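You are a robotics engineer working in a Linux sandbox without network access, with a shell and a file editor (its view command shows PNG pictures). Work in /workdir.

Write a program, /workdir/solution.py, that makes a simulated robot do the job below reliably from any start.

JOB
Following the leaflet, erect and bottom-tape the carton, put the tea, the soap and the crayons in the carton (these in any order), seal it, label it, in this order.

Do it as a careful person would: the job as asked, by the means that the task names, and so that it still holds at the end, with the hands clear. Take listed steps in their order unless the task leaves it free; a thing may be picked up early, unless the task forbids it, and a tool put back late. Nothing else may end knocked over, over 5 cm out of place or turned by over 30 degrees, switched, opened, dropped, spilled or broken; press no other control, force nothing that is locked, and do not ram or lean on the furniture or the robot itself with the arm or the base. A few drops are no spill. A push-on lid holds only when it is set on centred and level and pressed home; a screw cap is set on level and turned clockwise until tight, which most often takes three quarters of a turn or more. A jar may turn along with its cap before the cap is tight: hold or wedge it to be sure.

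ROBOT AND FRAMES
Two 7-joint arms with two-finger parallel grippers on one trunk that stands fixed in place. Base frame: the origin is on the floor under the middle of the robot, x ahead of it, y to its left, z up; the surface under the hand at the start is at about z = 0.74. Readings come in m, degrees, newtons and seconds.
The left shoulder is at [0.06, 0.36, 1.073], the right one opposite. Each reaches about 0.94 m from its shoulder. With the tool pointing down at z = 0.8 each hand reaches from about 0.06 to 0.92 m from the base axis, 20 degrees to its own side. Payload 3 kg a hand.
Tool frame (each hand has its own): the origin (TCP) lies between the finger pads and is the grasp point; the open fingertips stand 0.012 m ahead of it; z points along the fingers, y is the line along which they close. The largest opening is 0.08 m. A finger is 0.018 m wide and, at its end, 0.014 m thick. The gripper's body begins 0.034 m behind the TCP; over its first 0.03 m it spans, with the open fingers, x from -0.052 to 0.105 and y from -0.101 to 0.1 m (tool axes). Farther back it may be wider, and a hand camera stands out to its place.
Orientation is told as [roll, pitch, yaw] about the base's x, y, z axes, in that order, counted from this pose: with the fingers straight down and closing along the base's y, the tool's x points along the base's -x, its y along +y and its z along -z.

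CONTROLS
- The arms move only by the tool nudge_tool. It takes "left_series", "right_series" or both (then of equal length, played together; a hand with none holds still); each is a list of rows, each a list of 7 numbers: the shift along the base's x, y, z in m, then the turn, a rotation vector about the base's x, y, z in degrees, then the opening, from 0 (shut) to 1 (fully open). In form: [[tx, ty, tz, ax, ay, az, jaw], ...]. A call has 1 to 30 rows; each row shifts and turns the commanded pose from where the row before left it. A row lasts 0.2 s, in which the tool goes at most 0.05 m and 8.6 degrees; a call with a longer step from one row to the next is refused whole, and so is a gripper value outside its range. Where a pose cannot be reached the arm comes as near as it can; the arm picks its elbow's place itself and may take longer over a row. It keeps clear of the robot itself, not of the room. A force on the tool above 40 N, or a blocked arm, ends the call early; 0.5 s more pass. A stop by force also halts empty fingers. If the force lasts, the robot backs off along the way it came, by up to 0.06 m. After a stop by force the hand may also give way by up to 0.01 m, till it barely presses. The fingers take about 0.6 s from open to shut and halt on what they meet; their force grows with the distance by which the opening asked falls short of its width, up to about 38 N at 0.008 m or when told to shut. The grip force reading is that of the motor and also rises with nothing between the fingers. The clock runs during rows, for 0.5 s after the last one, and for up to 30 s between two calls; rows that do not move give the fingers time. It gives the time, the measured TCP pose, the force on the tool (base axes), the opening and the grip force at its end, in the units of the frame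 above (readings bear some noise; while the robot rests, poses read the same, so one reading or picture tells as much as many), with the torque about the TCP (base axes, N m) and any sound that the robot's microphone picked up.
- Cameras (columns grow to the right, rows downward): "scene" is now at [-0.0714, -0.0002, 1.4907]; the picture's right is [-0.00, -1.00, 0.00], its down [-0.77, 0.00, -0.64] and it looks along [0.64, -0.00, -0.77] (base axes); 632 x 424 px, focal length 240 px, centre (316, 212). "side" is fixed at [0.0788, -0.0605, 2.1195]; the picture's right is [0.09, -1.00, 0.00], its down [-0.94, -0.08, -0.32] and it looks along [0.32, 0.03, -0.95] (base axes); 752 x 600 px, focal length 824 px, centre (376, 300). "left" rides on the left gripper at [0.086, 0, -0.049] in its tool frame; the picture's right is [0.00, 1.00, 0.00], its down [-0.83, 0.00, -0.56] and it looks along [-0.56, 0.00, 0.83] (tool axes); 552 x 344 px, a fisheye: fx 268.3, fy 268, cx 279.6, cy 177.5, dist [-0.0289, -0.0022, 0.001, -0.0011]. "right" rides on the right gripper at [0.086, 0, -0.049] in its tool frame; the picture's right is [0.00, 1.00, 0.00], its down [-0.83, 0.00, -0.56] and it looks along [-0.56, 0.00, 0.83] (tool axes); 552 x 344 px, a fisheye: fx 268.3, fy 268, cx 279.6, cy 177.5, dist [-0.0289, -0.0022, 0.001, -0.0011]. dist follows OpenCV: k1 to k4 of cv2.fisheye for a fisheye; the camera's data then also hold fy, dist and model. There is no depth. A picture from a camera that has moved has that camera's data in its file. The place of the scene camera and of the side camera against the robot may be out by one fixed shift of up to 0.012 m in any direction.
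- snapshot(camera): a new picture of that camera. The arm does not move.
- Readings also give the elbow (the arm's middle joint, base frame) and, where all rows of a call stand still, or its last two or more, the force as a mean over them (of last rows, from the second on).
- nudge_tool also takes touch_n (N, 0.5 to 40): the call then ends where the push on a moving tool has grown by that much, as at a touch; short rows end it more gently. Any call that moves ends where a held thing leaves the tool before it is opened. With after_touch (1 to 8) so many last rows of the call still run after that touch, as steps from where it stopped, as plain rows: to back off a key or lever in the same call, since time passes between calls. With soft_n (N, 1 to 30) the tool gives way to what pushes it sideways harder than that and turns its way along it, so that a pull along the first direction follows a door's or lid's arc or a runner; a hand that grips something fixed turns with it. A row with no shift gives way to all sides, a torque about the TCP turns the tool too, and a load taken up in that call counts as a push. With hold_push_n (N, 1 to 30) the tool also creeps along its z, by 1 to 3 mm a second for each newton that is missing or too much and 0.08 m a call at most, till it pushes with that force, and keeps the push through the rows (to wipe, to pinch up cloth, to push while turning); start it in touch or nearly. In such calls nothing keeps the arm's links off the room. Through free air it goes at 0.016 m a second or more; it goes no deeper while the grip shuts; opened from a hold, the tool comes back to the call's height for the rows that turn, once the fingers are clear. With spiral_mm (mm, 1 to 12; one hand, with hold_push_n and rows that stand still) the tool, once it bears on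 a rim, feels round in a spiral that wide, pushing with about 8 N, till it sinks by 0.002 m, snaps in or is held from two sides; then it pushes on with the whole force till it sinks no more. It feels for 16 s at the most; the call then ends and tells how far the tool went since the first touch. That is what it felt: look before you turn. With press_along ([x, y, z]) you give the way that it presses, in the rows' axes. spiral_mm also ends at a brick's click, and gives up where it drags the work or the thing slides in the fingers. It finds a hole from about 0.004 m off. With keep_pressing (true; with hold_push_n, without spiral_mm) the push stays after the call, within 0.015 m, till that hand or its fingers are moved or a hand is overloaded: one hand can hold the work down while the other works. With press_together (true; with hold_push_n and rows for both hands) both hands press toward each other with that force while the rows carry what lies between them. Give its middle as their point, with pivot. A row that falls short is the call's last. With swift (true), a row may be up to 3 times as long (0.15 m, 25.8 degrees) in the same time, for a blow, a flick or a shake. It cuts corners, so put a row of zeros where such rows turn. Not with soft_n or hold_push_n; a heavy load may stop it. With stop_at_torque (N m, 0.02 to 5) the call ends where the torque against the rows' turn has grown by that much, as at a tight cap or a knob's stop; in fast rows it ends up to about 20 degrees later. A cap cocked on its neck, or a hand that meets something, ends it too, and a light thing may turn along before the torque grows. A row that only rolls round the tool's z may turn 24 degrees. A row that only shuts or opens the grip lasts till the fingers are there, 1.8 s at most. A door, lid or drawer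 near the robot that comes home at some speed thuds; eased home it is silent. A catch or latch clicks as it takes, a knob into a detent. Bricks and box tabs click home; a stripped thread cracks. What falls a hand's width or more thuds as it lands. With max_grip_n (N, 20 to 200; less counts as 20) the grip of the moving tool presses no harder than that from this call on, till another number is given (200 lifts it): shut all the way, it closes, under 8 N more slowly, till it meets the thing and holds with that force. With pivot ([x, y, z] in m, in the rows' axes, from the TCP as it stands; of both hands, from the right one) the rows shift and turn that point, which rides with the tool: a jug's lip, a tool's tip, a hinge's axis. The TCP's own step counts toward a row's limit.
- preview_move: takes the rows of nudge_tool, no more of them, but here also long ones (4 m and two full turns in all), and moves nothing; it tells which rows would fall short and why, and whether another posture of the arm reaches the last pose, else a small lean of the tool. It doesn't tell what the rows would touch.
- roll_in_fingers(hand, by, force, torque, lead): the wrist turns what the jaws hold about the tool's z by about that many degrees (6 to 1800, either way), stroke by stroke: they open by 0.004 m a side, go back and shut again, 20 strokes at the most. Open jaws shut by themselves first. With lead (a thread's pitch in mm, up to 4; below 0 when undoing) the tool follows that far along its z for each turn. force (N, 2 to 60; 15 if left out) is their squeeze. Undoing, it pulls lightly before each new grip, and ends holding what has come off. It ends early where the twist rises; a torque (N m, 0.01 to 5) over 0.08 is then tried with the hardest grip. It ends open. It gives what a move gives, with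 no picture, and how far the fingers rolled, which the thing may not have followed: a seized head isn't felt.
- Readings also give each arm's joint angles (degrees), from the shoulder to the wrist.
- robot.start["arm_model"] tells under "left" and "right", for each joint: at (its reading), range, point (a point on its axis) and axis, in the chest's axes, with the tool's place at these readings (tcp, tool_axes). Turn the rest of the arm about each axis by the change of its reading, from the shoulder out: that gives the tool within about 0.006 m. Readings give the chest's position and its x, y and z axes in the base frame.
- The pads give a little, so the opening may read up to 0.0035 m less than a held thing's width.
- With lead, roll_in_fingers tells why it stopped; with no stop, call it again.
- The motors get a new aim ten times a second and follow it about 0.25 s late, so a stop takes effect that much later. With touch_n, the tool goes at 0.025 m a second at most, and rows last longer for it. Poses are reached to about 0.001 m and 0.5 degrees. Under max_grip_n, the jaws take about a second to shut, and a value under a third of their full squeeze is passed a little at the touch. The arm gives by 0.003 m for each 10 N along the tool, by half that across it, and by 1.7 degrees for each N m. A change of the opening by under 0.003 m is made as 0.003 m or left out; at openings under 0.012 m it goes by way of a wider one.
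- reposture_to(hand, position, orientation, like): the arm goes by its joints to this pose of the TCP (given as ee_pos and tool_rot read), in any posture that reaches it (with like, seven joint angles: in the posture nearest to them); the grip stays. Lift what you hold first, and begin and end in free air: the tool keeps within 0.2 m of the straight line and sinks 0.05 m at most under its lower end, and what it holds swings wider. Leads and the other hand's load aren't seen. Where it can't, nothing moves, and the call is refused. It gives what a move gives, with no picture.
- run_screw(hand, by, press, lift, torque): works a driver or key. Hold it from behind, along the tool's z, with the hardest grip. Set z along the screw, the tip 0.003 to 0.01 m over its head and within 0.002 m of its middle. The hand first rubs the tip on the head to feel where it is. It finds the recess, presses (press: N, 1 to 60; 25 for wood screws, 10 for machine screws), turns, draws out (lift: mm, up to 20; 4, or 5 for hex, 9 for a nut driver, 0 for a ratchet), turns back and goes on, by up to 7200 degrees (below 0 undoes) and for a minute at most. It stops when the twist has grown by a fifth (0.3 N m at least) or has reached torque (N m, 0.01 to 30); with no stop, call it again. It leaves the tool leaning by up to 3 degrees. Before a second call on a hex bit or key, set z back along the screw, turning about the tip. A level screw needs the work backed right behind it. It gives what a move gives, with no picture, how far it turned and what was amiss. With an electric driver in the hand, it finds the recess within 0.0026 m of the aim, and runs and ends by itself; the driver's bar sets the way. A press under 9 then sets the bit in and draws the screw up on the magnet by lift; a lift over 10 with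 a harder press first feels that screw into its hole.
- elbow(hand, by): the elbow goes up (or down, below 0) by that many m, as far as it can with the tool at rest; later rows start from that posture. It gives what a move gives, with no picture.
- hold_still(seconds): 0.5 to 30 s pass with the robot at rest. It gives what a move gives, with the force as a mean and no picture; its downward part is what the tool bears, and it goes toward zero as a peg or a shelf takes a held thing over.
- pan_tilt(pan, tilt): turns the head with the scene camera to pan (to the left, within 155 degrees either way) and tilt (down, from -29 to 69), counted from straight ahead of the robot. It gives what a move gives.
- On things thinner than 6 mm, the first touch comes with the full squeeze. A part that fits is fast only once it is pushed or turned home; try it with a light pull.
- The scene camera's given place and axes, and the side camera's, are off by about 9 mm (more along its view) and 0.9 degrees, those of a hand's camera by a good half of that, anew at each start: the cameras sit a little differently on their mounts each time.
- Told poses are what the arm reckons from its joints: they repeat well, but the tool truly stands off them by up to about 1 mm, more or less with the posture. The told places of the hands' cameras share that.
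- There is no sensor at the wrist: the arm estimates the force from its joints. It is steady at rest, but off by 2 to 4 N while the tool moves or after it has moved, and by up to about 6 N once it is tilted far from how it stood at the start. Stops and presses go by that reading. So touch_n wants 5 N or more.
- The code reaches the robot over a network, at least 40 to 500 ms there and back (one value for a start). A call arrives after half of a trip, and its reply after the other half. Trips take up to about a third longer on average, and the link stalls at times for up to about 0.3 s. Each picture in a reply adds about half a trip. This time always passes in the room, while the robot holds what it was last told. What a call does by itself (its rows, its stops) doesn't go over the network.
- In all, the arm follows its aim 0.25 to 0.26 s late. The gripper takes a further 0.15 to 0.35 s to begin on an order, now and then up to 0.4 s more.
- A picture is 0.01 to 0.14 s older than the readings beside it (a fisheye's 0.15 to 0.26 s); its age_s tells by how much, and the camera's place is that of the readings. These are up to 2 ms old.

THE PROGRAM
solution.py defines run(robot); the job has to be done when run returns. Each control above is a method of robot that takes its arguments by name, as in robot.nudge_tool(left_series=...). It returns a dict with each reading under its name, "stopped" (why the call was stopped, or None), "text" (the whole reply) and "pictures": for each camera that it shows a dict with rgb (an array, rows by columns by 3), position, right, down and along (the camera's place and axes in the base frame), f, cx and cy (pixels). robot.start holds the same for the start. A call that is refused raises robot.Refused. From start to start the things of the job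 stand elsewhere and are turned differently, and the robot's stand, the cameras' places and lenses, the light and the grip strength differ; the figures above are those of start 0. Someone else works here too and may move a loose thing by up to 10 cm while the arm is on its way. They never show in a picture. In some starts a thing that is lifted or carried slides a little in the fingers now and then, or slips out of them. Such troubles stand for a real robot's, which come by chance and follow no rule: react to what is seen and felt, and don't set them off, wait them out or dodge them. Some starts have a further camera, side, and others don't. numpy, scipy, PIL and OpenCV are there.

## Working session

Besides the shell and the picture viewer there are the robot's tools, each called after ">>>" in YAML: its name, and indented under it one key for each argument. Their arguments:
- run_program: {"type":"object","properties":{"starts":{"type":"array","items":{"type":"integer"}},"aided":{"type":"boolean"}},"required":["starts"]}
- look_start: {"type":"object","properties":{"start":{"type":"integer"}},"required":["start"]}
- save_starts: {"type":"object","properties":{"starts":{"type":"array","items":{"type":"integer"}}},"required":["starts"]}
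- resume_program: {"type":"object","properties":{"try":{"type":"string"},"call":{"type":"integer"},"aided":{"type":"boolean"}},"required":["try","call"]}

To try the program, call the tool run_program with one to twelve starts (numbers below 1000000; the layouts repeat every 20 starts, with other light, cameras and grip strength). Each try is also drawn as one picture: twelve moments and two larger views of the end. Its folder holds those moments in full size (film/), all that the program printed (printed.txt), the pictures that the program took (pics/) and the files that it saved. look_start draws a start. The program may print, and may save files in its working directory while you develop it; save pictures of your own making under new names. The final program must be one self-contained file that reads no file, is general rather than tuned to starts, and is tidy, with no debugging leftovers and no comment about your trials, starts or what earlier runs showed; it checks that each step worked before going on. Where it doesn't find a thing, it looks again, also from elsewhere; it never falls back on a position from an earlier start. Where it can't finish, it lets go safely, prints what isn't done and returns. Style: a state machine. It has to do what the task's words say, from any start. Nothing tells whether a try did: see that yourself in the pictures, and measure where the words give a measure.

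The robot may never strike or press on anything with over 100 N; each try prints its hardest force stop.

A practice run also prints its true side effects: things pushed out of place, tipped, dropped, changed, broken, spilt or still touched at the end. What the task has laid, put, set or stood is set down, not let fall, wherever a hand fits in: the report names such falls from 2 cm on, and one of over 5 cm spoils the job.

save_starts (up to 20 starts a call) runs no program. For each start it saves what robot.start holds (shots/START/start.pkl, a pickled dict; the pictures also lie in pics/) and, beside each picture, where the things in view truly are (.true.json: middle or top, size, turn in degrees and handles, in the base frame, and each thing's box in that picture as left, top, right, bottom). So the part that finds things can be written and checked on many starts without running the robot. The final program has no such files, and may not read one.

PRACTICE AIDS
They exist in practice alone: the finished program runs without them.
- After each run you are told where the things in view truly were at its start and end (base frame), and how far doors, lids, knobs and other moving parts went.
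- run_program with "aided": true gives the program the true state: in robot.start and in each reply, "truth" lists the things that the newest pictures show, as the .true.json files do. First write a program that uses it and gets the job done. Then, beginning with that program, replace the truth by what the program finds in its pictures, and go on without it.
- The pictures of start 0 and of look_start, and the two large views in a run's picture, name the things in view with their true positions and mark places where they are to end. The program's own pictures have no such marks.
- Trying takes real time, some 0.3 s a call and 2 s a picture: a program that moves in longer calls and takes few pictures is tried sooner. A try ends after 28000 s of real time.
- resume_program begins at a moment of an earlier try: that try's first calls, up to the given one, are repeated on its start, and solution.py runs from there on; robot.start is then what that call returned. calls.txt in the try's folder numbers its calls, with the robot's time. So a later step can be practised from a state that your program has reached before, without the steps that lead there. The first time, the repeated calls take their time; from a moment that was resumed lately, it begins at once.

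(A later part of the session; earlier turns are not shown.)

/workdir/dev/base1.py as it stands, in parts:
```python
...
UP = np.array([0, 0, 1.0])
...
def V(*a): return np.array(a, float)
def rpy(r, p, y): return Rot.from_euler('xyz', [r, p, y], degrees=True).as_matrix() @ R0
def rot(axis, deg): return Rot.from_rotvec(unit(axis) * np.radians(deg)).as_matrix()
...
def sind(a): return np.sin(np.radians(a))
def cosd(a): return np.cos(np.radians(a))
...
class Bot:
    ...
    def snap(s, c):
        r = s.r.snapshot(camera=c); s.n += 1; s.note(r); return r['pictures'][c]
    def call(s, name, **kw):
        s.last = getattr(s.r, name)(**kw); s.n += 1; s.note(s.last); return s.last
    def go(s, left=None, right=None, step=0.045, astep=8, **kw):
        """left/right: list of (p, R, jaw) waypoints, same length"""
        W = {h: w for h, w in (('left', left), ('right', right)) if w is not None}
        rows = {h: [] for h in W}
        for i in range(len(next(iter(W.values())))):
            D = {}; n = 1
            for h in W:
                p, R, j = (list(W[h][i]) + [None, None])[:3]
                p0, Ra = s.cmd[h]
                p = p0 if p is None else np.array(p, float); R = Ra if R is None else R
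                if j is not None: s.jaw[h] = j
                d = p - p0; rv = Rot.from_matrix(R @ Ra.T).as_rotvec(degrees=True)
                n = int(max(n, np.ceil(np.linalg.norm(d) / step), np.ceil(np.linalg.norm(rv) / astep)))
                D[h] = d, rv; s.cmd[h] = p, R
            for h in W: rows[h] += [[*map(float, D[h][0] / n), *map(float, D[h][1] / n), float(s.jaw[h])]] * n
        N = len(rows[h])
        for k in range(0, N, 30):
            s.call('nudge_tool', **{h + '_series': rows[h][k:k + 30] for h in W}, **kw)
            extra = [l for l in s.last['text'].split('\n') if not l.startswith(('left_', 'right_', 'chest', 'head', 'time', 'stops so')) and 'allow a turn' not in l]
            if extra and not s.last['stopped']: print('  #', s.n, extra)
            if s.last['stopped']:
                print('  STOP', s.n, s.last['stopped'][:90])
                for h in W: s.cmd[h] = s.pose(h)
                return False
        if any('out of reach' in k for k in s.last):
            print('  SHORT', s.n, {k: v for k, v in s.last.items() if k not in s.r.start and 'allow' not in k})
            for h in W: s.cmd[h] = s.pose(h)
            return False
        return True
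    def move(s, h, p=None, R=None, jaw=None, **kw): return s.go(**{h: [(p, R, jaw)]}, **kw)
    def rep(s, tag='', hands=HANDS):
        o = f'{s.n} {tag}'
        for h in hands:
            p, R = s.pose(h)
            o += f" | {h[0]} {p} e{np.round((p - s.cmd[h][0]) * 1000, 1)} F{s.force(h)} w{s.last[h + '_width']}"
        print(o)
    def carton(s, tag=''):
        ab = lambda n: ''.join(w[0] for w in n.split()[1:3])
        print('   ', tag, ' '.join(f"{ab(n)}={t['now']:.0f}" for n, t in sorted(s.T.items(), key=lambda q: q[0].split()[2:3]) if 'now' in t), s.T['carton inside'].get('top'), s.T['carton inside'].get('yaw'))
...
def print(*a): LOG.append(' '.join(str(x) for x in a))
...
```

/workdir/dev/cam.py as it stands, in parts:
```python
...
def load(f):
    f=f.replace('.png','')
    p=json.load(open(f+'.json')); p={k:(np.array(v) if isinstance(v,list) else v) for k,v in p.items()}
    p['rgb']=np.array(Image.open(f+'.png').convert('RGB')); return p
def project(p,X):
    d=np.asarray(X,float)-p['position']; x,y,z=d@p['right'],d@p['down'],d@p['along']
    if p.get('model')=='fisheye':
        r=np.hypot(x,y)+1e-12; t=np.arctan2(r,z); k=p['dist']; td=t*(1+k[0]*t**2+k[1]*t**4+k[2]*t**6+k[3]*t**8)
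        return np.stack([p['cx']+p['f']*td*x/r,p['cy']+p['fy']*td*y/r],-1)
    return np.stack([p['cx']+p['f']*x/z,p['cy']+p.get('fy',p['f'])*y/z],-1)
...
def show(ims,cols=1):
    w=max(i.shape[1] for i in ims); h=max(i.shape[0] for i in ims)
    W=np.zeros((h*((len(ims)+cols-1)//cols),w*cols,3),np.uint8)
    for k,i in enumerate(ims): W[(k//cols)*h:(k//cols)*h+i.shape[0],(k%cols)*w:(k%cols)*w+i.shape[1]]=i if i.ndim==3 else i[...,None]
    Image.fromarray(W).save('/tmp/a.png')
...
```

```bash
cd /workdir/dev; python3 - <<'EOF'
s=open('base1.py').read()
s=s.replace("""            print('  SHORT', s.n, {k: v for k, v in s.last.items() if k not in s.r.start and 'allow' not in k})
""","""            raise RuntimeError('SHORT')
""")
open('base1.py','w').write(s)
EOF
cat > e4.py <<'EOF'
def main(b):
    c = V(0.456, 0.254, 0.74); ex = V(cosd(-6), sind(-6), 0); ey = np.cross(UP, ex)
    C = lambda x, y, z: c + x * ex + y * ey + z * UP
    b.go(left=[([0.5, 0.55, 1.05], rpy(0, 0, 0), 0.7)], right=[([0.45, -0.2, 1.0], rpy(0, 0, 0), 0.)])
    b.snap('side'); b.snap('scene')
    RR = rpy(0, 0, 84); RL = rpy(0, 0, -96)
    b.go(left=[(C(0.06, 0.06, 0.08), RL)]); b.rep()
    b.move('left', C(0.06, 0.06, 0.01), touch_n=6, step=0.004); b.rep(); b.carton()
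    b.move('left', b.cmd['left'][0] - UP * 0.010); b.rep(); b.carton()
    x = 0.0
    b.move('right', C(x, -0.14, 0.16), RR); b.rep()
    b.move('right', C(x, -0.14, 0.017)); b.rep()
    for y in (-0.127, -0.124, -0.122, -0.120):
        b.move('right', C(x, y, 0.017)); b.rep(y, ['right'])
    for a in range(5, 51, 5):
        b.move('right', C(x, -0.055 - 0.065 * cosd(a), 0.017 + 0.065 * sind(a))); b.rep(a, ['right']); b.carton()
    b.snap('right')
    b.move('right', b.cmd['right'][0] - ey * 0.04); b.carton('rel')
    b.call('hold_still', seconds=3); b.carton('rel')
EOF
cat base1.py e4.py > ../solution.py
```

```text
(no output)
```

>>> run_program:
  starts: [14]
  aided: true

```text
start 14: the program ran to its end; ended at 28 s after 20 calls; force stops 0; side effects: return box left bottom is still touched; return box left top is still touched; return box back top is still touched; picture: runs/009_start14/film.png
truly, at the start (base frame, m): carton middle [0.456, 0.254, 0.742], turned -6.0 degrees; tea middle [0.515, -0.09, 0.77], turned 55.0 degrees; carton inside top [0.451, 0.209, 0.813], turned -6.0 degrees; soap middle [0.623, -0.059, 0.757], turned 162.0 degrees; crayons middle [0.444, -0.225, 0.754], turned -91.0 degrees; return waybill middle [0.59, -0.257, 0.815], turned -111.0 degrees; label feeder middle [0.615, -0.266, 0.777], turned -111.0 degrees; carton back wall middle [0.595, 0.24, 0.751], turned to 178.0 degrees (shut 90.0, open 0.0); carton back top flap middle [0.603, 0.326, 0.751], turned to 0.0 degrees (shut 90.0, open 0.0); carton back bottom flap middle [0.587, 0.154, 0.751], turned to 0.0 degrees (shut 90.0, open 0.0); carton right bottom flap middle [0.617, 0.155, 0.744], turned to -0.0 degrees (shut 90.0, open 0.0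); carton left wall middle [0.426, 0.257, 0.748], turned to 2.0 degrees (shut 90.0, open 0.0); carton front top flap middle [0.464, 0.34, 0.742], turned to 0.0 degrees (shut 90.0, open 0.0); carton left top flap middle [0.434, 0.339, 0.748], turned to 0.0 degrees (shut 90.0, open 0.0); carton front bottom flap middle [0.447, 0.168, 0.742], turned to 0.0 degrees (shut 90.0, open 0.0); carton left bottom flap middle [0.418, 0.175, 0.748], turned to 0.0 degrees (shut 90.0, open 0.0)
truly, at the end (base frame, m): carton middle [0.458, 0.257, 0.743], turned -6.0 degrees; tea middle [0.515, -0.09, 0.77], turned 55.0 degrees; carton inside top [0.453, 0.215, 0.816], turned -6.0 degrees; soap middle [0.623, -0.059, 0.757], turned 162.0 degrees; crayons middle [0.444, -0.225, 0.754], turned -91.0 degrees; return waybill middle [0.59, -0.257, 0.815], turned -111.0 degrees; carton left bottom flap middle [0.419, 0.182, 0.766], turned to -24.1 degrees (shut 90.0, open 0.0); carton front bottom flap middle [0.448, 0.172, 0.745], turned to -0.1 degrees (shut 90.0, open 0.0); carton front top flap middle [0.467, 0.343, 0.742], turned to 1.5 degrees (shut 90.0, open 0.0); carton back top flap middle [0.606, 0.328, 0.75], turned to -1.0 degrees (shut 90.0, open 0.0); carton left top flap middle [0.437, 0.343, 0.748], turned to -1.1 degrees (shut 90.0, open 0.0); carton back wall middle [0.597, 0.242, 0.752], turned to 178.0 degrees (shut 90.0, open 0.0); carton left wall middle [0.428, 0.261, 0.749], turned to 2.0 degrees (shut 90.0, open 0.0); carton back bottom flap middle [0.588, 0.157, 0.754], turned to 0.0 degrees (shut 90.0, open 0.0); carton right bottom flap middle [0.618, 0.157, 0.747], turned to -0.0 degrees (shut 90.0, open 0.0); red tape gun middle [0.597, 0.472, 0.769],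 turned -10.0 degrees
truly, parts that move: carton back wall turns from 90 (shut) to 0 (open) degrees: 178 at the start, 178 to 178 on the way, 178 at the end; carton back top flap turns from 90 (shut) to 0 (open) degrees: 0 at the start, -1.6 to 0.4 on the way, -1 at the end; carton back bottom flap turns from 90 (shut) to 0 (open) degrees: 0 at the start, 0 to 0 on the way, 0 at the end; carton right bottom flap turns from 90 (shut) to 0 (open) degrees: -0 at the start, -0 to -0 on the way, -0 at the end; carton left wall turns from 90 (shut) to 0 (open) degrees: 2 at the start, 2 to 2 on the way, 2 at the end; carton front top flap turns from 90 (shut) to 0 (open) degrees: 0 at the start, 0 to 2.1 on the way, 1.5 at the end; carton left top flap turns from 90 (shut) to 0 (open) degrees: 0 at the start, -1.6 to 0.2 on the way, -1.1 at the end; carton front bottom flap turns from 90 (shut) to 0 (open) degrees: 0 at the start, -0.1 to 0 on the way, -0.1 at the end
```

```bash
cd /workdir; bash L
```

```text
/workdir/runs/009_start14
4  | l [0.5216 0.3065 0.8191] e[-0.3 -0.9 -0.9] F[-0.7  0.7 -0.3] w0.0559 | r [ 0.4501 -0.2004  1.    ] e[ 0.1 -0.4  0. ] F[0.7 0.9 0.2] w0.0
  STOP 5 stopped in row 16 (left hand): the force on the tool changed by as much as was asked; the 
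5  | l [0.5225 0.307  0.7643] e[0. 0. 0.] F[-1.4  0.5 -1.3] w0.0559 | r [ 0.4503 -0.2004  1.    ] e[ 0.3 -0.4  0. ] F[0.4 1.2 0.3] w0.0
     bb=0 rb=-0 fb=0 lb=0 bt=0 ft=0 lt=0 bw=178 lw=2 [0.451, 0.209, 0.813] -6.0
6  | l [0.5231 0.3068 0.7637] e[ 0.6 -0.2  9.4] F[-8.5  1.8 23.5] w0.0558 | r [ 0.4498 -0.2006  1.0002] e[-0.2 -0.6  0.2] F[0.2 1.3 0.2] w0.0
     bb=0 rb=-0 fb=0 lb=0 bt=0 ft=0 lt=0 bw=178 lw=2 [0.451, 0.21, 0.814] -6.0
7  | l [0.5232 0.3068 0.7637] e[ 0.7 -0.2  9.4] F[-7.4  1.5 22.9] w0.0558 | r [0.4411 0.1141 0.8998] e[-0.3 -0.7 -0.2] F[ 3.  -1.  -0.7] w0.0
8  | l [0.5233 0.3067 0.7637] e[ 0.8 -0.3  9.4] F[-7.8  1.5 24.1] w0.0558 | r [0.441  0.1143 0.7573] e[-0.4 -0.5  0.3] F[ 1.1 -1.7  0.7] w0.0
9 -0.127 | r [0.4431 0.1265 0.7566] e[ 0.4 -1.2 -0.4] F[ 1.7 -1.7 -0.2] w0.0
10 -0.124 | r [0.4428 0.128  0.7568] e[-0.2 -2.7 -0.2] F[ 1.3 -6.1 -0.2] w0.0
11 -0.122 | r [0.4427 0.1285 0.7568] e[-0.5 -4.2 -0.2] F[  0.  -10.5   1.5] w0.0
12 -0.12 | r [0.4427 0.1293 0.7569] e[-0.8 -5.4 -0.1] F[ -1.9 -13.2   3.3] w0.0
13 5 | r [0.4427 0.1296 0.76  ] e[-0.8 -5.3 -2.7] F[ -0.7 -11.2  -2.7] w0.0
     bb=0 rb=-0 fb=-0 lb=-2 bt=0 ft=0 lt=0 bw=178 lw=2 [0.452, 0.211, 0.814] -6.0
14 10 | r [0.4426 0.1305 0.7656] e[-1.  -5.1 -2.7] F[ -0.9 -11.6  -2.5] w0.0
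     bb=0 rb=-0 fb=-0 lb=-5 bt=-0 ft=1 lt=-0 bw=178 lw=2 [0.452, 0.212, 0.815] -6.0
15 15 | r [0.4428 0.1312 0.7711] e[-0.9 -5.7 -2.7] F[ -1.2 -12.   -2.8] w0.0
     bb=0 rb=-0 fb=-0 lb=-8 bt=-1 ft=1 lt=-1 bw=178 lw=2 [0.452, 0.213, 0.815] -6.0
16 20 | r [0.4424 0.1325 0.7765] e[-1.5 -6.1 -2.7] F[ -2.4 -11.9  -2.8] w0.0
     bb=0 rb=-0 fb=-0 lb=-12 bt=-1 ft=2 lt=-1 bw=178 lw=2 [0.452, 0.214, 0.816] -6.0
17 25 | r [0.4425 0.1343 0.782 ] e[-1.6 -6.4 -2.5] F[ -5.2 -15.   -2.4] w0.0
     bb=0 rb=-0 fb=-0 lb=-16 bt=-2 ft=2 lt=-2 bw=178 lw=2 [0.452, 0.215, 0.817] -6.0
18 30 | r [0.4428 0.1364 0.7869] e[-1.6 -6.9 -2.6] F[ -4.8 -15.7  -0.5] w0.0
     bb=0 rb=-0 fb=-0 lb=-20 bt=-2 ft=2 lt=-2 bw=178 lw=2 [0.453, 0.215, 0.817] -6.0
19 35 | r [0.4431 0.1379 0.79  ] e[-1.6 -8.4 -4.3] F[ -6.  -15.1   0.5] w0.0
     bb=0 rb=-0 fb=-0 lb=-23 bt=-1 ft=2 lt=-1 bw=178 lw=2 [0.453, 0.215, 0.816] -6.0
  # 20 ['right hand out of reach, approached as far as the arm can: row 1 (row 1: the arm would meet the other arm; short by 0.006 m and 0.0 degrees)']
Traceback (most recent call last):
  File "solution.py", line 79, in run
    try: main(Bot(robot))
         ~~~~^^^^^^^^^^^^
  File "solution.py", line 97, in main
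    b.move('right', C(x, -0.055 - 0.065 * cosd(a), 0.017 + 0.065 * sind(a))); b.rep(a, ['right']); b.carton()
    ~~~~~~^^^^^^^^^^^^^^^^^^^^^^^^^^^^^^^^^^^^^^^^^^^^^^^^^^^^^^^^^^^^^^^^^^
  File "solution.py", line 65, in move
    def move(s, h, p=None, R=None, jaw=None, **kw): return s.go(**{h: [(p, R, jaw)]}, **kw)
                                                           ~~~~^^^^^^^^^^^^^^^^^^^^^^^^^^^^
  File "solution.py", line 61, in go
    raise RuntimeError('SHORT')
RuntimeError: SHORT
```

```bash
cd /workdir/dev; cat > e6.py <<'EOF'
def main(b):
    c = V(0.458, 0.257, 0.74); ex = V(cosd(-6), sind(-6), 0); ey = np.cross(UP, ex)
    C = lambda x, y, z: c + x * ex + y * ey + z * UP
    b.snap('side'); b.snap('scene'); b.carton()
    b.move('right', b.cmd['right'][0] - ey * 0.04); b.carton('rel')
    b.call('hold_still', seconds=3); b.carton('rel')
    RR = rot(ex, 35) @ rpy(0, 0, 84); RL = rot(ex, -25) @ rpy(0, 0, -96)
    b.move('left', C(0.04, 0.045, 0.06), RL); b.rep()
    b.move('left', C(0.04, 0.045, 0.01), touch_n=6, step=0.004); b.rep(); b.carton()
    b.move('left', b.cmd['left'][0] - UP * 0.010); b.rep(); b.carton()
    x = 0
    tip = RR @ V(0.009, 0, 0.012)
    b.move('right', C(x, -0.14, 0.018) - tip, RR); b.rep()
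    b.snap('right')
    for a in (10, 20, 30, 40, 50, 60, 70):
        b.move('right', C(x, -0.05 - 0.05 * cosd(a), 0.009 + 0.05 * sind(a)) - tip); b.rep(a, ['right']); b.carton()
        if a in (30, 50, 70):
            b.move('right', C(x, -0.11, 0.02) - tip);  b.rep(a, ['right']); b.carton('rel')
    b.call('hold_still', seconds=10); b.carton('rel')
EOF
cat base1.py e6.py > ../solution.py
```

```text
(no output)
```

>>> resume_program:
  try: "009_start14"
  call: 19
  aided: true

```text
start 14: the program ran to its end; ended at 62 s after 20 calls; force stops 0; side effects: return box left top is still touched; return box back top is still touched; picture: runs/010_start14/film.png
truly, at the start (base frame, m): carton middle [0.456, 0.254, 0.742], turned -6.0 degrees; tea middle [0.515, -0.09, 0.77], turned 55.0 degrees; carton inside top [0.451, 0.209, 0.813], turned -6.0 degrees; soap middle [0.623, -0.059, 0.757], turned 162.0 degrees; crayons middle [0.444, -0.225, 0.754], turned -91.0 degrees; return waybill middle [0.59, -0.257, 0.815], turned -111.0 degrees; label feeder middle [0.615, -0.266, 0.777], turned -111.0 degrees; carton back wall middle [0.595, 0.24, 0.751], turned to 178.0 degrees (shut 90.0, open 0.0); carton back top flap middle [0.603, 0.326, 0.751], turned to 0.0 degrees (shut 90.0, open 0.0); carton back bottom flap middle [0.587, 0.154, 0.751], turned to 0.0 degrees (shut 90.0, open 0.0); carton right bottom flap middle [0.617, 0.155, 0.744], turned to -0.0 degrees (shut 90.0, open 0.0); carton left wall middle [0.426, 0.257, 0.748], turned to 2.0 degrees (shut 90.0, open 0.0); carton front top flap middle [0.464, 0.34, 0.742], turned to 0.0 degrees (shut 90.0, open 0.0); carton left top flap middle [0.434, 0.339, 0.748],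 turned to 0.0 degrees (shut 90.0, open 0.0); carton front bottom flap middle [0.447, 0.168, 0.742], turned to 0.0 degrees (shut 90.0, open 0.0); carton left bottom flap middle [0.418, 0.175, 0.748], turned to 0.0 degrees (shut 90.0, open 0.0)
truly, at the end (base frame, m): carton middle [0.45, 0.25, 0.742], turned -6.0 degrees; tea middle [0.515, -0.09, 0.77], turned 55.0 degrees; carton inside top [0.446, 0.205, 0.814], turned -6.0 degrees; soap middle [0.623, -0.059, 0.757], turned 162.0 degrees; crayons middle [0.444, -0.225, 0.754], turned -91.0 degrees; return waybill middle [0.59, -0.257, 0.815], turned -111.0 degrees; carton front bottom flap middle [0.442, 0.164, 0.742], turned to 0.0 degrees (shut 90.0, open 0.0); carton left bottom flap middle [0.412, 0.171, 0.752], turned to -6.5 degrees (shut 90.0, open 0.0); carton front top flap middle [0.459, 0.336, 0.742], turned to 0.2 degrees (shut 90.0, open 0.0); carton left top flap middle [0.429, 0.335, 0.748], turned to 0.2 degrees (shut 90.0, open 0.0); carton left wall middle [0.42, 0.253, 0.748], turned to 2.0 degrees (shut 90.0, open 0.0); carton back top flap middle [0.598, 0.322, 0.75], turned to 0.4 degrees (shut 90.0, open 0.0); carton back wall middle [0.59, 0.236, 0.75], turned to 178.0 degrees (shut 90.0, open 0.0); carton back bottom flap middle [0.581, 0.15, 0.751], turned to 0.0 degrees (shut 90.0, open 0.0); carton right bottom flap middle [0.611, 0.151, 0.744], turned to -0.0 degrees (shut 90.0, open 0.0); red tape gun middle [0.597, 0.472, 0.769], turned -10.0 degrees
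truly, parts that move: carton back wall turns from 90 (shut) to 0 (open) degrees: 178 at the start, 178 to 178 on the way, 178 at the end; carton back top flap turns from 90 (shut) to 0 (open) degrees: 0 at the start, -1.6 to 0.5 on the way, 0.4 at the end; carton back bottom flap turns from 90 (shut) to 0 (open) degrees: 0 at the start, 0 to 0 on the way, 0 at the end; carton right bottom flap turns from 90 (shut) to 0 (open) degrees: -0 at the start, -0 to -0 on the way, -0 at the end; carton left wall turns from 90 (shut) to 0 (open) degrees: 2 at the start, 2 to 2 on the way, 2 at the end; carton front top flap turns from 90 (shut) to 0 (open) degrees: 0 at the start, 0 to 2.1 on the way, 0.2 at the end; carton left top flap turns from 90 (shut) to 0 (open) degrees: 0 at the start, -1.6 to 0.4 on the way, 0.2 at the end; carton front bottom flap turns from 90 (shut) to 0 (open) degrees: 0 at the start, -0.1 to 0 on the way, 0 at the end
```

```bash
cd /workdir; bash L
```

```text
/workdir/runs/010_start14
     fb=-0 lb=-24 bb=0 rb=-0 ft=2 bt=-1 lt=-1 bw=178 lw=2 [0.453, 0.215, 0.816] -6.0
    rel fb=-0 lb=-6 bb=0 rb=-0 ft=0 bt=0 lt=0 bw=178 lw=2 [0.453, 0.213, 0.814] -6.0
    rel fb=-0 lb=-6 bb=0 rb=-0 ft=0 bt=0 lt=0 bw=178 lw=2 [0.453, 0.212, 0.814] -6.0
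5  | l [0.4994 0.2947 0.7902] e[-3.1 -2.9 -9.8] F[-0.1  0.1 -3.1] w0.0559 | r [0.4404 0.1039 0.7914] e[1.4 5.5 1.5] F[ 1.9 -1.1 -1.5] w0.0
  STOP 6 stopped in row 8 (left hand): the force on the tool changed by as much as was asked; the c
6  | l [0.4997 0.2954 0.7669] e[0. 0. 0.] F[-0.9  0.  -0.4] w0.0559 | r [0.4401 0.1042 0.7916] e[1.1 5.8 1.7] F[ 1.9 -1.3 -1.7] w0.0
     fb=0 lb=-6 bb=0 rb=-0 ft=0 bt=0 lt=0 bw=178 lw=2 [0.446, 0.205, 0.813] -6.0
7  | l [0.4998 0.2953 0.7659] e[ 0.1 -0.1  9. ] F[-5.8 -3.2 27.7] w0.0553 | r [0.4397 0.104  0.7918] e[0.7 5.6 1.9] F[ 2.1 -1.5 -1.9] w0.0
     fb=0 lb=-6 bb=0 rb=-0 ft=0 bt=0 lt=0 bw=178 lw=2 [0.446, 0.205, 0.814] -6.0
8  | l [0.4998 0.2953 0.7659] e[ 0.1 -0.1  9. ] F[-6.9 -2.1 28.6] w0.0553 | r [0.4446 0.1245 0.7752] e[1.2 6.2 2.2] F[ 1.1 -1.  -0.2] w0.0
10 10 | r [0.4487 0.1643 0.7742] e[1.  5.5 1.5] F[ 0.  -0.5 -1.1] w0.0
     fb=0 lb=-6 bb=0 rb=-0 ft=0 bt=0 lt=0 bw=178 lw=2 [0.446, 0.205, 0.814] -6.0
11 20 | r [0.4496 0.1662 0.7821] e[1.7 5.2 1. ] F[ 1.  -1.  -1.6] w0.0
     fb=0 lb=-6 bb=0 rb=-0 ft=0 bt=0 lt=0 bw=178 lw=2 [0.446, 0.205, 0.814] -6.0
12 30 | r [0.4498 0.1708 0.7905] e[1.5 6.1 1.5] F[ 1.1  0.2 -0.8] w0.0
     fb=0 lb=-6 bb=0 rb=-0 ft=0 bt=0 lt=0 bw=178 lw=2 [0.446, 0.205, 0.814] -6.0
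13 30 | r [0.4481 0.1541 0.7763] e[1.5 6.  1.3] F[ 1.4  0.9 -0.1] w0.0
    rel fb=0 lb=-6 bb=0 rb=-0 ft=0 bt=0 lt=0 bw=178 lw=2 [0.446, 0.205, 0.814] -6.0
14 40 | r [0.4501 0.1753 0.7978] e[1.3 5.6 1.7] F[ 0.3 -1.3 -1.4] w0.0
     fb=0 lb=-6 bb=0 rb=-0 ft=0 bt=0 lt=0 bw=178 lw=2 [0.446, 0.205, 0.814] -6.0
15 50 | r [0.4508 0.1814 0.804 ] e[1.3 5.6 1.7] F[ 0.6 -2.1 -2.5] w0.0
     fb=0 lb=-6 bb=0 rb=-0 ft=0 bt=0 lt=0 bw=178 lw=2 [0.446, 0.205, 0.814] -6.0
16 50 | r [0.4475 0.1542 0.7766] e[0.9 6.1 1.6] F[ 1.1 -0.9 -1.1] w0.0
    rel fb=0 lb=-6 bb=0 rb=-0 ft=0 bt=0 lt=0 bw=178 lw=2 [0.446, 0.205, 0.814] -6.0
17 60 | r [0.4519 0.188  0.8087] e[1.7 5.1 1.4] F[ 2.  -2.7 -1.9] w0.0
     fb=0 lb=-6 bb=0 rb=-0 ft=0 bt=0 lt=0 bw=178 lw=2 [0.446, 0.205, 0.814] -6.0
18 70 | r [0.453  0.1966 0.8121] e[2.  5.8 1.1] F[ 2.  -3.2 -1.1] w0.0
     fb=0 lb=-6 bb=0 rb=-0 ft=0 bt=0 lt=0 bw=178 lw=2 [0.446, 0.205, 0.814] -6.0
19 70 | r [0.448  0.1544 0.7768] e[1.4 6.3 1.8] F[ 1.2 -1.7 -1.1] w0.0
    rel fb=0 lb=-6 bb=0 rb=-0 ft=0 bt=0 lt=0 bw=178 lw=2 [0.446, 0.205, 0.814] -6.0
    rel fb=0 lb=-6 bb=0 rb=-0 ft=0 bt=0 lt=0 bw=178 lw=2 [0.446, 0.205, 0.814] -6.0
```

```bash
cd /workdir/dev; cat > e6.py <<'EOF'
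def main(b):
    c = V(0.450, 0.250, 0.74); ex = V(cosd(-6), sind(-6), 0); ey = np.cross(UP, ex)
    C = lambda x, y, z: c + x * ex + y * ey + z * UP
    b.snap('side'); b.snap('scene'); b.carton()
    x = 0
    RR = rpy(0, 0, 84)
    b.move('right', C(x, -0.14, 0.021), RR); b.rep()
    for a in (6, 15, 25, 35, 45, 55):
        b.move('right', C(x, -0.055 - 0.065 * cosd(a), 0.015 + 0.065 * sind(a))); b.rep(a, ['right']); b.carton()
    b.move('right', b.cmd['right'][0] - ey * 0.04); b.carton('rel')
    RR = rot(ex, 40) @ rpy(0, 0, 84)
    tip = RR @ V(-0.009, 0, 0.012)
    b.move('right', C(x, -0.13, 0.02) - tip, RR); b.rep()
    b.move('right', C(x, -0.10, 0.02) - tip, RR); b.rep()
    for a in (30, 50, 70, 90, 110):
        b.move('right', C(x, -0.047 - 0.05 * cosd(a), 0.009 + 0.05 * sind(a)) - tip); b.rep(a, ['right']); b.carton()
        if a in (50, 70, 90, 110):
            b.move('right', C(x, -0.11, 0.03) - tip);  b.rep(a, ['right']); b.carton('rel')
    b.call('hold_still', seconds=10); b.carton('rel')
EOF
cat base1.py e6.py > ../solution.py
```

```text
(no output)
```

>>> resume_program:
  try: "010_start14"
  call: 26
  aided: true

```text
start 14: the program ran to its end; ended at 72 s after 22 calls; force stops 1, the hardest at 40 N; side effects: return box back is still touched; picture: runs/011_start14/film.png
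truly, at the start (base frame, m): carton middle [0.456, 0.254, 0.742], turned -6.0 degrees; tea middle [0.515, -0.09, 0.77], turned 55.0 degrees; carton inside top [0.451, 0.209, 0.813], turned -6.0 degrees; soap middle [0.623, -0.059, 0.757], turned 162.0 degrees; crayons middle [0.444, -0.225, 0.754], turned -91.0 degrees; return waybill middle [0.59, -0.257, 0.815], turned -111.0 degrees; label feeder middle [0.615, -0.266, 0.777], turned -111.0 degrees; carton back wall middle [0.595, 0.24, 0.751], turned to 178.0 degrees (shut 90.0, open 0.0); carton back top flap middle [0.603, 0.326, 0.751], turned to 0.0 degrees (shut 90.0, open 0.0); carton back bottom flap middle [0.587, 0.154, 0.751], turned to 0.0 degrees (shut 90.0, open 0.0); carton right bottom flap middle [0.617, 0.155, 0.744], turned to -0.0 degrees (shut 90.0, open 0.0); carton left wall middle [0.426, 0.257, 0.748], turned to 2.0 degrees (shut 90.0, open 0.0); carton front top flap middle [0.464, 0.34, 0.742], turned to 0.0 degrees (shut 90.0, open 0.0); carton left top flap middle [0.434, 0.339, 0.748], turned to 0.0 degrees (shut 90.0, open 0.0); carton front bottom flap middle [0.447, 0.168, 0.742], turned to 0.0 degrees (shut 90.0, open 0.0); carton left bottom flap middle [0.418, 0.175, 0.748], turned to 0.0 degrees (shut 90.0, open 0.0)
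truly, at the end (base frame, m): carton middle [0.469, 0.307, 0.742], turned -18.0 degrees; tea middle [0.515, -0.09, 0.77], turned 55.0 degrees; carton inside top [0.455, 0.265, 0.813], turned -18.0 degrees; soap middle [0.623, -0.059, 0.757], turned 162.0 degrees; crayons middle [0.444, -0.225, 0.754], turned -91.0 degrees; return waybill middle [0.59, -0.257, 0.815], turned -111.0 degrees; carton left wall middle [0.441, 0.316, 0.748], turned to 2.0 degrees (shut 90.0, open 0.0); carton front top flap middle [0.496, 0.389, 0.742], turned to 1.2 degrees (shut 90.0, open 0.0); carton front bottom flap middle [0.442, 0.225, 0.742], turned to 0.1 degrees (shut 90.0, open 0.0); carton left bottom flap middle [0.415, 0.242, 0.763], turned to -25.0 degrees (shut 90.0, open 0.0); carton left top flap middle [0.467, 0.395, 0.749], turned to -1.1 degrees (shut 90.0, open 0.0); carton back wall middle [0.602, 0.263, 0.751], turned to 178.0 degrees (shut 90.0, open 0.0); carton back top flap middle [0.629, 0.345, 0.751], turned to -1.1 degrees (shut 90.0, open 0.0); carton right wall middle [0.631, 0.253, 0.744], turned to 2.0 degrees (shut 90.0, open 0.0); carton back bottom flap middle [0.575, 0.181, 0.751], turned to 0.0 degrees (shut 90.0, open 0.0); carton right bottom flap middle [0.605, 0.175, 0.744], turned to -0.0 degrees (shut 90.0, open 0.0)
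truly, parts that move: carton back wall turns from 90 (shut) to 0 (open) degrees: 178 at the start, 178 to 178 on the way, 178 at the end; carton back top flap turns from 90 (shut) to 0 (open) degrees: 0 at the start, -1.4 to 0.5 on the way, -1.1 at the end; carton back bottom flap turns from 90 (shut) to 0 (open) degrees: 0 at the start, 0 to 0 on the way, 0 at the end; carton right bottom flap turns from 90 (shut) to 0 (open) degrees: -0 at the start, -0 to -0 on the way, -0 at the end; carton left wall turns from 90 (shut) to 0 (open) degrees: 2 at the start, 2 to 2 on the way, 2 at the end; carton front top flap turns from 90 (shut) to 0 (open) degrees: 0 at the start, 0 to 1.9 on the way, 1.2 at the end; carton left top flap turns from 90 (shut) to 0 (open) degrees: 0 at the start, -1.4 to 0.4 on the way, -1.1 at the end; carton front bottom flap turns from 90 (shut) to 0 (open) degrees: 0 at the start, -0.1 to 0.1 on the way, 0.1 at the end
```

```bash
cd /workdir; bash L; sed -n 17,28p runs/010_start14/calls.txt
```

```text
/workdir/runs/011_start14
     fb=0 lb=-6 bb=0 rb=-0 ft=0 lt=0 bt=0 lw=2 bw=178 [0.446, 0.205, 0.814] -6.0
3  | l [0.4997 0.2954 0.7658] e[0. 0. 0.] F[-6.2 -3.  28.7] w0.0553 | r [0.4356 0.1108 0.7619] e[0.2 0.  0.9] F[ 2.  -0.4  0.1] w0.0
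4 6 | r [0.4364 0.1272 0.76  ] e[-1.1 -3.8 -1.8] F[ -1.9 -13.5  -0.2] w0.0
     fb=0 lb=-5 bb=0 rb=-0 ft=0 lt=0 bt=0 lw=2 bw=178 [0.446, 0.208, 0.814] -6.0
5 15 | r [0.4361 0.1289 0.7697] e[-1.6 -4.  -2.1] F[ -1.1 -12.7  -0.9] w0.0
     fb=0 lb=-13 bb=0 rb=-0 ft=0 lt=0 bt=0 lw=2 bw=178 [0.446, 0.208, 0.814] -6.0
6 25 | r [0.4364 0.1325 0.7808] e[-1.7 -4.2 -1.7] F[ -0.9 -12.   -0.6] w0.0
     fb=0 lb=-23 bb=0 rb=-0 ft=0 lt=0 bt=0 lw=2 bw=178 [0.446, 0.209, 0.814] -6.0
7 35 | r [0.4367 0.1383 0.7918] e[-2.  -4.  -0.5] F[ -2.6 -12.4   2.6] w0.0
     fb=0 lb=-32 bb=0 rb=-0 ft=0 lt=0 bt=0 lw=2 bw=178 [0.447, 0.209, 0.814] -6.0
8 45 | r [0.4379 0.1465 0.8025] e[-1.5 -3.1  1.5] F[ -3. -11.   4.] w0.0
     fb=0 lb=-44 bb=0 rb=-0 ft=0 lt=0 bt=0 lw=2 bw=178 [0.447, 0.209, 0.813] -6.0
9 55 | r [0.4399 0.1567 0.8095] e[-0.5 -1.5  1.3] F[ 0.9 -6.   2.3] w0.0
     fb=0 lb=-55 bb=0 rb=-0 ft=0 lt=0 bt=0 lw=2 bw=178 [0.447, 0.209, 0.813] -6.0
    rel fb=0 lb=-24 bb=0 rb=-0 ft=1 lt=-0 bt=0 lw=2 bw=178 [0.447, 0.209, 0.814] -6.0
11  | l [0.5018 0.2982 0.7656] e[ 2.1  2.8 -0.2] F[-0.7  4.5 23.8] w0.0554 | r [0.4358 0.107  0.7628] e[ 0.9  0.8 -0.6] F[ 2.6 -2.9  1.1] w0.0
  STOP 12 stopped in row 1 (right hand): the force on the tool passed its limit at 40 N (the reading
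12  | l [0.5019 0.2982 0.7665] e[2.2 2.8 0.7] F[-0.4 -0.2  1. ] w0.0559 | r [0.4393 0.121  0.7625] e[0. 0. 0.] F[ 1.8 -1.2  1.2] w0.0039
13 30 | r [0.4374 0.1451 0.7782] e[-1.6 -0.6  0.8] F[ 1.  -3.  -1.5] w0.0
     fb=0 lb=-31 bb=0 rb=-0 ft=0 lt=0 bt=0 lw=2 bw=178 [0.446, 0.214, 0.814] -8.0
14 50 | r [0.4392 0.1553 0.7915] e[-1.  -1.5  0.8] F[ 1.4 -3.2 -2.8] w0.0
     fb=0 lb=-43 bb=0 rb=-0 ft=1 lt=-0 bt=-0 lw=2 bw=178 [0.446, 0.216, 0.815] -8.0
15 50 | r [0.4357 0.1259 0.775 ] e[-1.3 -0.2  1.6] F[ 0.2 -0.1  1. ] w0.0
    rel fb=0 lb=-25 bb=0 rb=-0 ft=1 lt=-1 bt=-1 lw=2 bw=178 [0.446, 0.214, 0.814] -8.0
16 70 | r [0.4405 0.1706 0.8005] e[-1.3 -1.1  1.1] F[-0.4 -4.2 -1.9] w0.0
     fb=0 lb=-46 bb=0 rb=-0 ft=2 lt=-1 bt=-1 lw=2 bw=178 [0.447, 0.232, 0.816] -12.0
17 70 | r [0.4354 0.1255 0.7748] e[-1.6 -0.6  1.4] F[ 2.9 -1.8  0.6] w0.0
    rel fb=0 lb=-25 bb=0 rb=-0 ft=1 lt=-1 bt=-1 lw=2 bw=178 [0.447, 0.229, 0.814] -11.0
18 90 | r [0.4438 0.1877 0.8036] e[ 0.2 -1.   1.2] F[ 3.3 -4.1 -0.5] w0.0
     fb=0 lb=-25 bb=0 rb=-0 ft=1 lt=-1 bt=-1 lw=2 bw=178 [0.45, 0.243, 0.813] -14.0
19 90 | r [0.4354 0.1251 0.7746] e[-1.6 -1.   1.2] F[ 3.1 -0.9  1. ] w0.0
    rel fb=0 lb=-25 bb=0 rb=-0 ft=1 lt=-1 bt=-1 lw=2 bw=178 [0.449, 0.243, 0.813] -14.0
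20 110 | r [0.4443 0.2051 0.8008] e[-1.  -0.6  1.4] F[ 2.2 -1.5 -0.3] w0.0
     fb=0 lb=-25 bb=0 rb=-0 ft=1 lt=-1 bt=-1 lw=2 bw=178 [0.455, 0.264, 0.813] -18.0
21 110 | r [0.4355 0.1264 0.7752] e[-1.5  0.3  1.8] F[ 0.9  0.1 -0.7] w0.0
    rel fb=0 lb=-25 bb=0 rb=-0 ft=1 lt=-1 bt=-1 lw=2 bw=178 [0.455, 0.265, 0.813] -18.0
    rel fb=0 lb=-25 bb=0 rb=-0 ft=1 lt=-1 bt=-1 lw=2 bw=178 [0.455, 0.265, 0.813] -18.0
17 24.6 s nudge_tool
18 25.6 s nudge_tool
19 26.7 s nudge_tool
20 26.9 s snapshot
21 27.4 s snapshot
22 28.8 s nudge_tool
23 32.5 s hold_still
24 34.1 s nudge_tool
25 36.6 s nudge_tool
26 37.5 s nudge_tool
27 39.4 s nudge_tool
28 39.7 s snapshot
```

```bash
cd /workdir/dev; cat > kin.py <<'EOF'
import numpy as np, pickle, cv2
from scipy.spatial.transform import Rotation as Rot
def axis_turn(a, t):
    K = np.array([[0, -a[2], a[1]], [a[2], 0, -a[0]], [-a[1], a[0], 0]])
    return np.eye(3) + np.sin(t) * K + (1 - np.cos(t)) * K @ K
def hand_spheres(width):
    S = []
    for y in (-0.08, -0.055, -0.028, 0, 0.028, 0.055, 0.08):
        S += [(0, y, -0.056, 0.023), (0, y * 0.95, -0.087, 0.026)]
    S += [(-0.032, 0, -0.063, 0.027), (0.09, 0, -0.068, 0.022), (0.055, 0, -0.085, 0.012), (0, 0, -0.135, 0.046), (0, 0, -0.18, 0.046), (0, 0, -0.235, 0.05)]
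    for s in (-1, 1):
        S += [(0, s * (width / 2 + 0.007), 0.003, 0.009), (0, s * (width / 2 + 0.016), -0.022, 0.011)]
    return np.array(S)
class Kin:
    def __init__(s, start, h):
        m = start['arm_model'][h]; c = np.array(start['chest position'])
        s.q0 = np.array(m['at']); s.lim = np.array(m['range']); s.P = np.array(m['point']) + c
        s.A = np.array(m['axis']); s.A /= np.linalg.norm(s.A, axis=1, keepdims=True)
        s.tcp = np.array(m['tcp']) + c; s.R = Rot.from_matrix(np.array(m['tool_axes']).T).as_matrix(); s.h = h
    def fk(s, q):
        R = np.eye(3); t = np.zeros(3); P = []; A = []
        for p, a, d in zip(s.P, s.A, np.radians(q - s.q0)):
            P.append(R @ p + t); A.append(R @ a); Q = axis_turn(a, d)
            t = t + R @ (p - Q @ p); R = R @ Q
        return R @ s.tcp + t, R @ s.R, np.array(P), np.array(A)
    def ik(s, q, p, R, n=30):
        q = np.array(q, float)
        for _ in range(n):
            p1, R1, P, A = s.fk(q)
            e = np.r_[p - p1, 0.3 * Rot.from_matrix(R @ R1.T).as_rotvec()]
            if np.linalg.norm(e) < 2e-4: break
            J = np.c_[np.cross(A, p1 - P), 0.3 * A].T
            w = np.ones(7)
            for _ in range(3):
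                Jw = J * w; dq = np.degrees(w * (Jw.T @ np.linalg.solve(Jw @ Jw.T + 1e-4 * np.eye(6), e)))
                dq *= min(1, 12 / np.abs(dq).max())
                out = ((q + dq < s.lim[:, 0]) | (q + dq > s.lim[:, 1])) & (w > 0.5)
                if not out.any(): break
                w[out] = 0.02
            q = np.clip(q + dq, s.lim[:, 0], s.lim[:, 1])
        return q, np.linalg.norm(e)
    def spheres(s, q, width=0.0):
        p, R, P, A = s.fk(np.array(q, float))
        H = hand_spheres(width); S = [np.c_[H[:, :3] @ R.T + p, H[:, 3]]]
        S.append([[*(p + R @ np.array([0, y, -0.135])), 0.022] for y in (-0.08, -0.055, 0.055, 0.08)])
        f = A[4] * np.sign(A[4] @ (P[4] - P[3])); a6 = A[5]; W = P[4]
        L = [(W, 0.052), (W + 0.045 * a6, 0.052), (W + 0.08 * a6, 0.05), (W + 0.08 * a6 - 0.06 * f, 0.04), (W + 0.07 * a6 - 0.12 * f, 0.04), (W + 0.035 * a6 - 0.18 * f, 0.05),
             (W - 0.23 * f, 0.06), (W - 0.3 * f, 0.06), (P[3] + 0.05 * A[3], 0.065), (P[3] - 0.05 * A[3], 0.065), ((W + p - R[:, 2] * 0.207) / 2, 0.05)]
        L += [(P[1] + (P[2] - P[1]) * k, 0.065) for k in (0.25, 0.5, 0.75)] + [(P[1] + A[1] * k, 0.07) for k in (-0.06, 0.06)]
        S.append([[*c, r] for c, r in L])
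        return np.vstack(S)
def gap(S1, S2):
    D = np.linalg.norm(S1[:, None, :3] - S2[None, :, :3], axis=2) - S1[:, None, 3] - S2[None, :, 3]
    return D.min()
if __name__ == '__main__':
    from cam import *
    ims = []
    for i, c in ((5, 'side'), (2, 'side'), (0, 'scene'), (16, 'side')):
        st = pickle.load(open(f'../shots/{i}/start.pkl', 'rb')); pic = st['pictures'][c]; im = pic['rgb'].copy()
        for h in ('left', 'right'):
            k = Kin(st, h)
            for S in k.spheres(st[h + '_joint angles'], 0.08):
                z = (S[:3] - pic['position']) @ pic['along']
                if z > 0.1: cv2.circle(im, tuple(map(int, project(pic, S[:3]))), int(S[3] * pic['f'] / z), (255, 0, 0), 1)
        ims.append(im)
    show(ims, 2)
EOF
python3 kin.py
```

```text
(no output)
```

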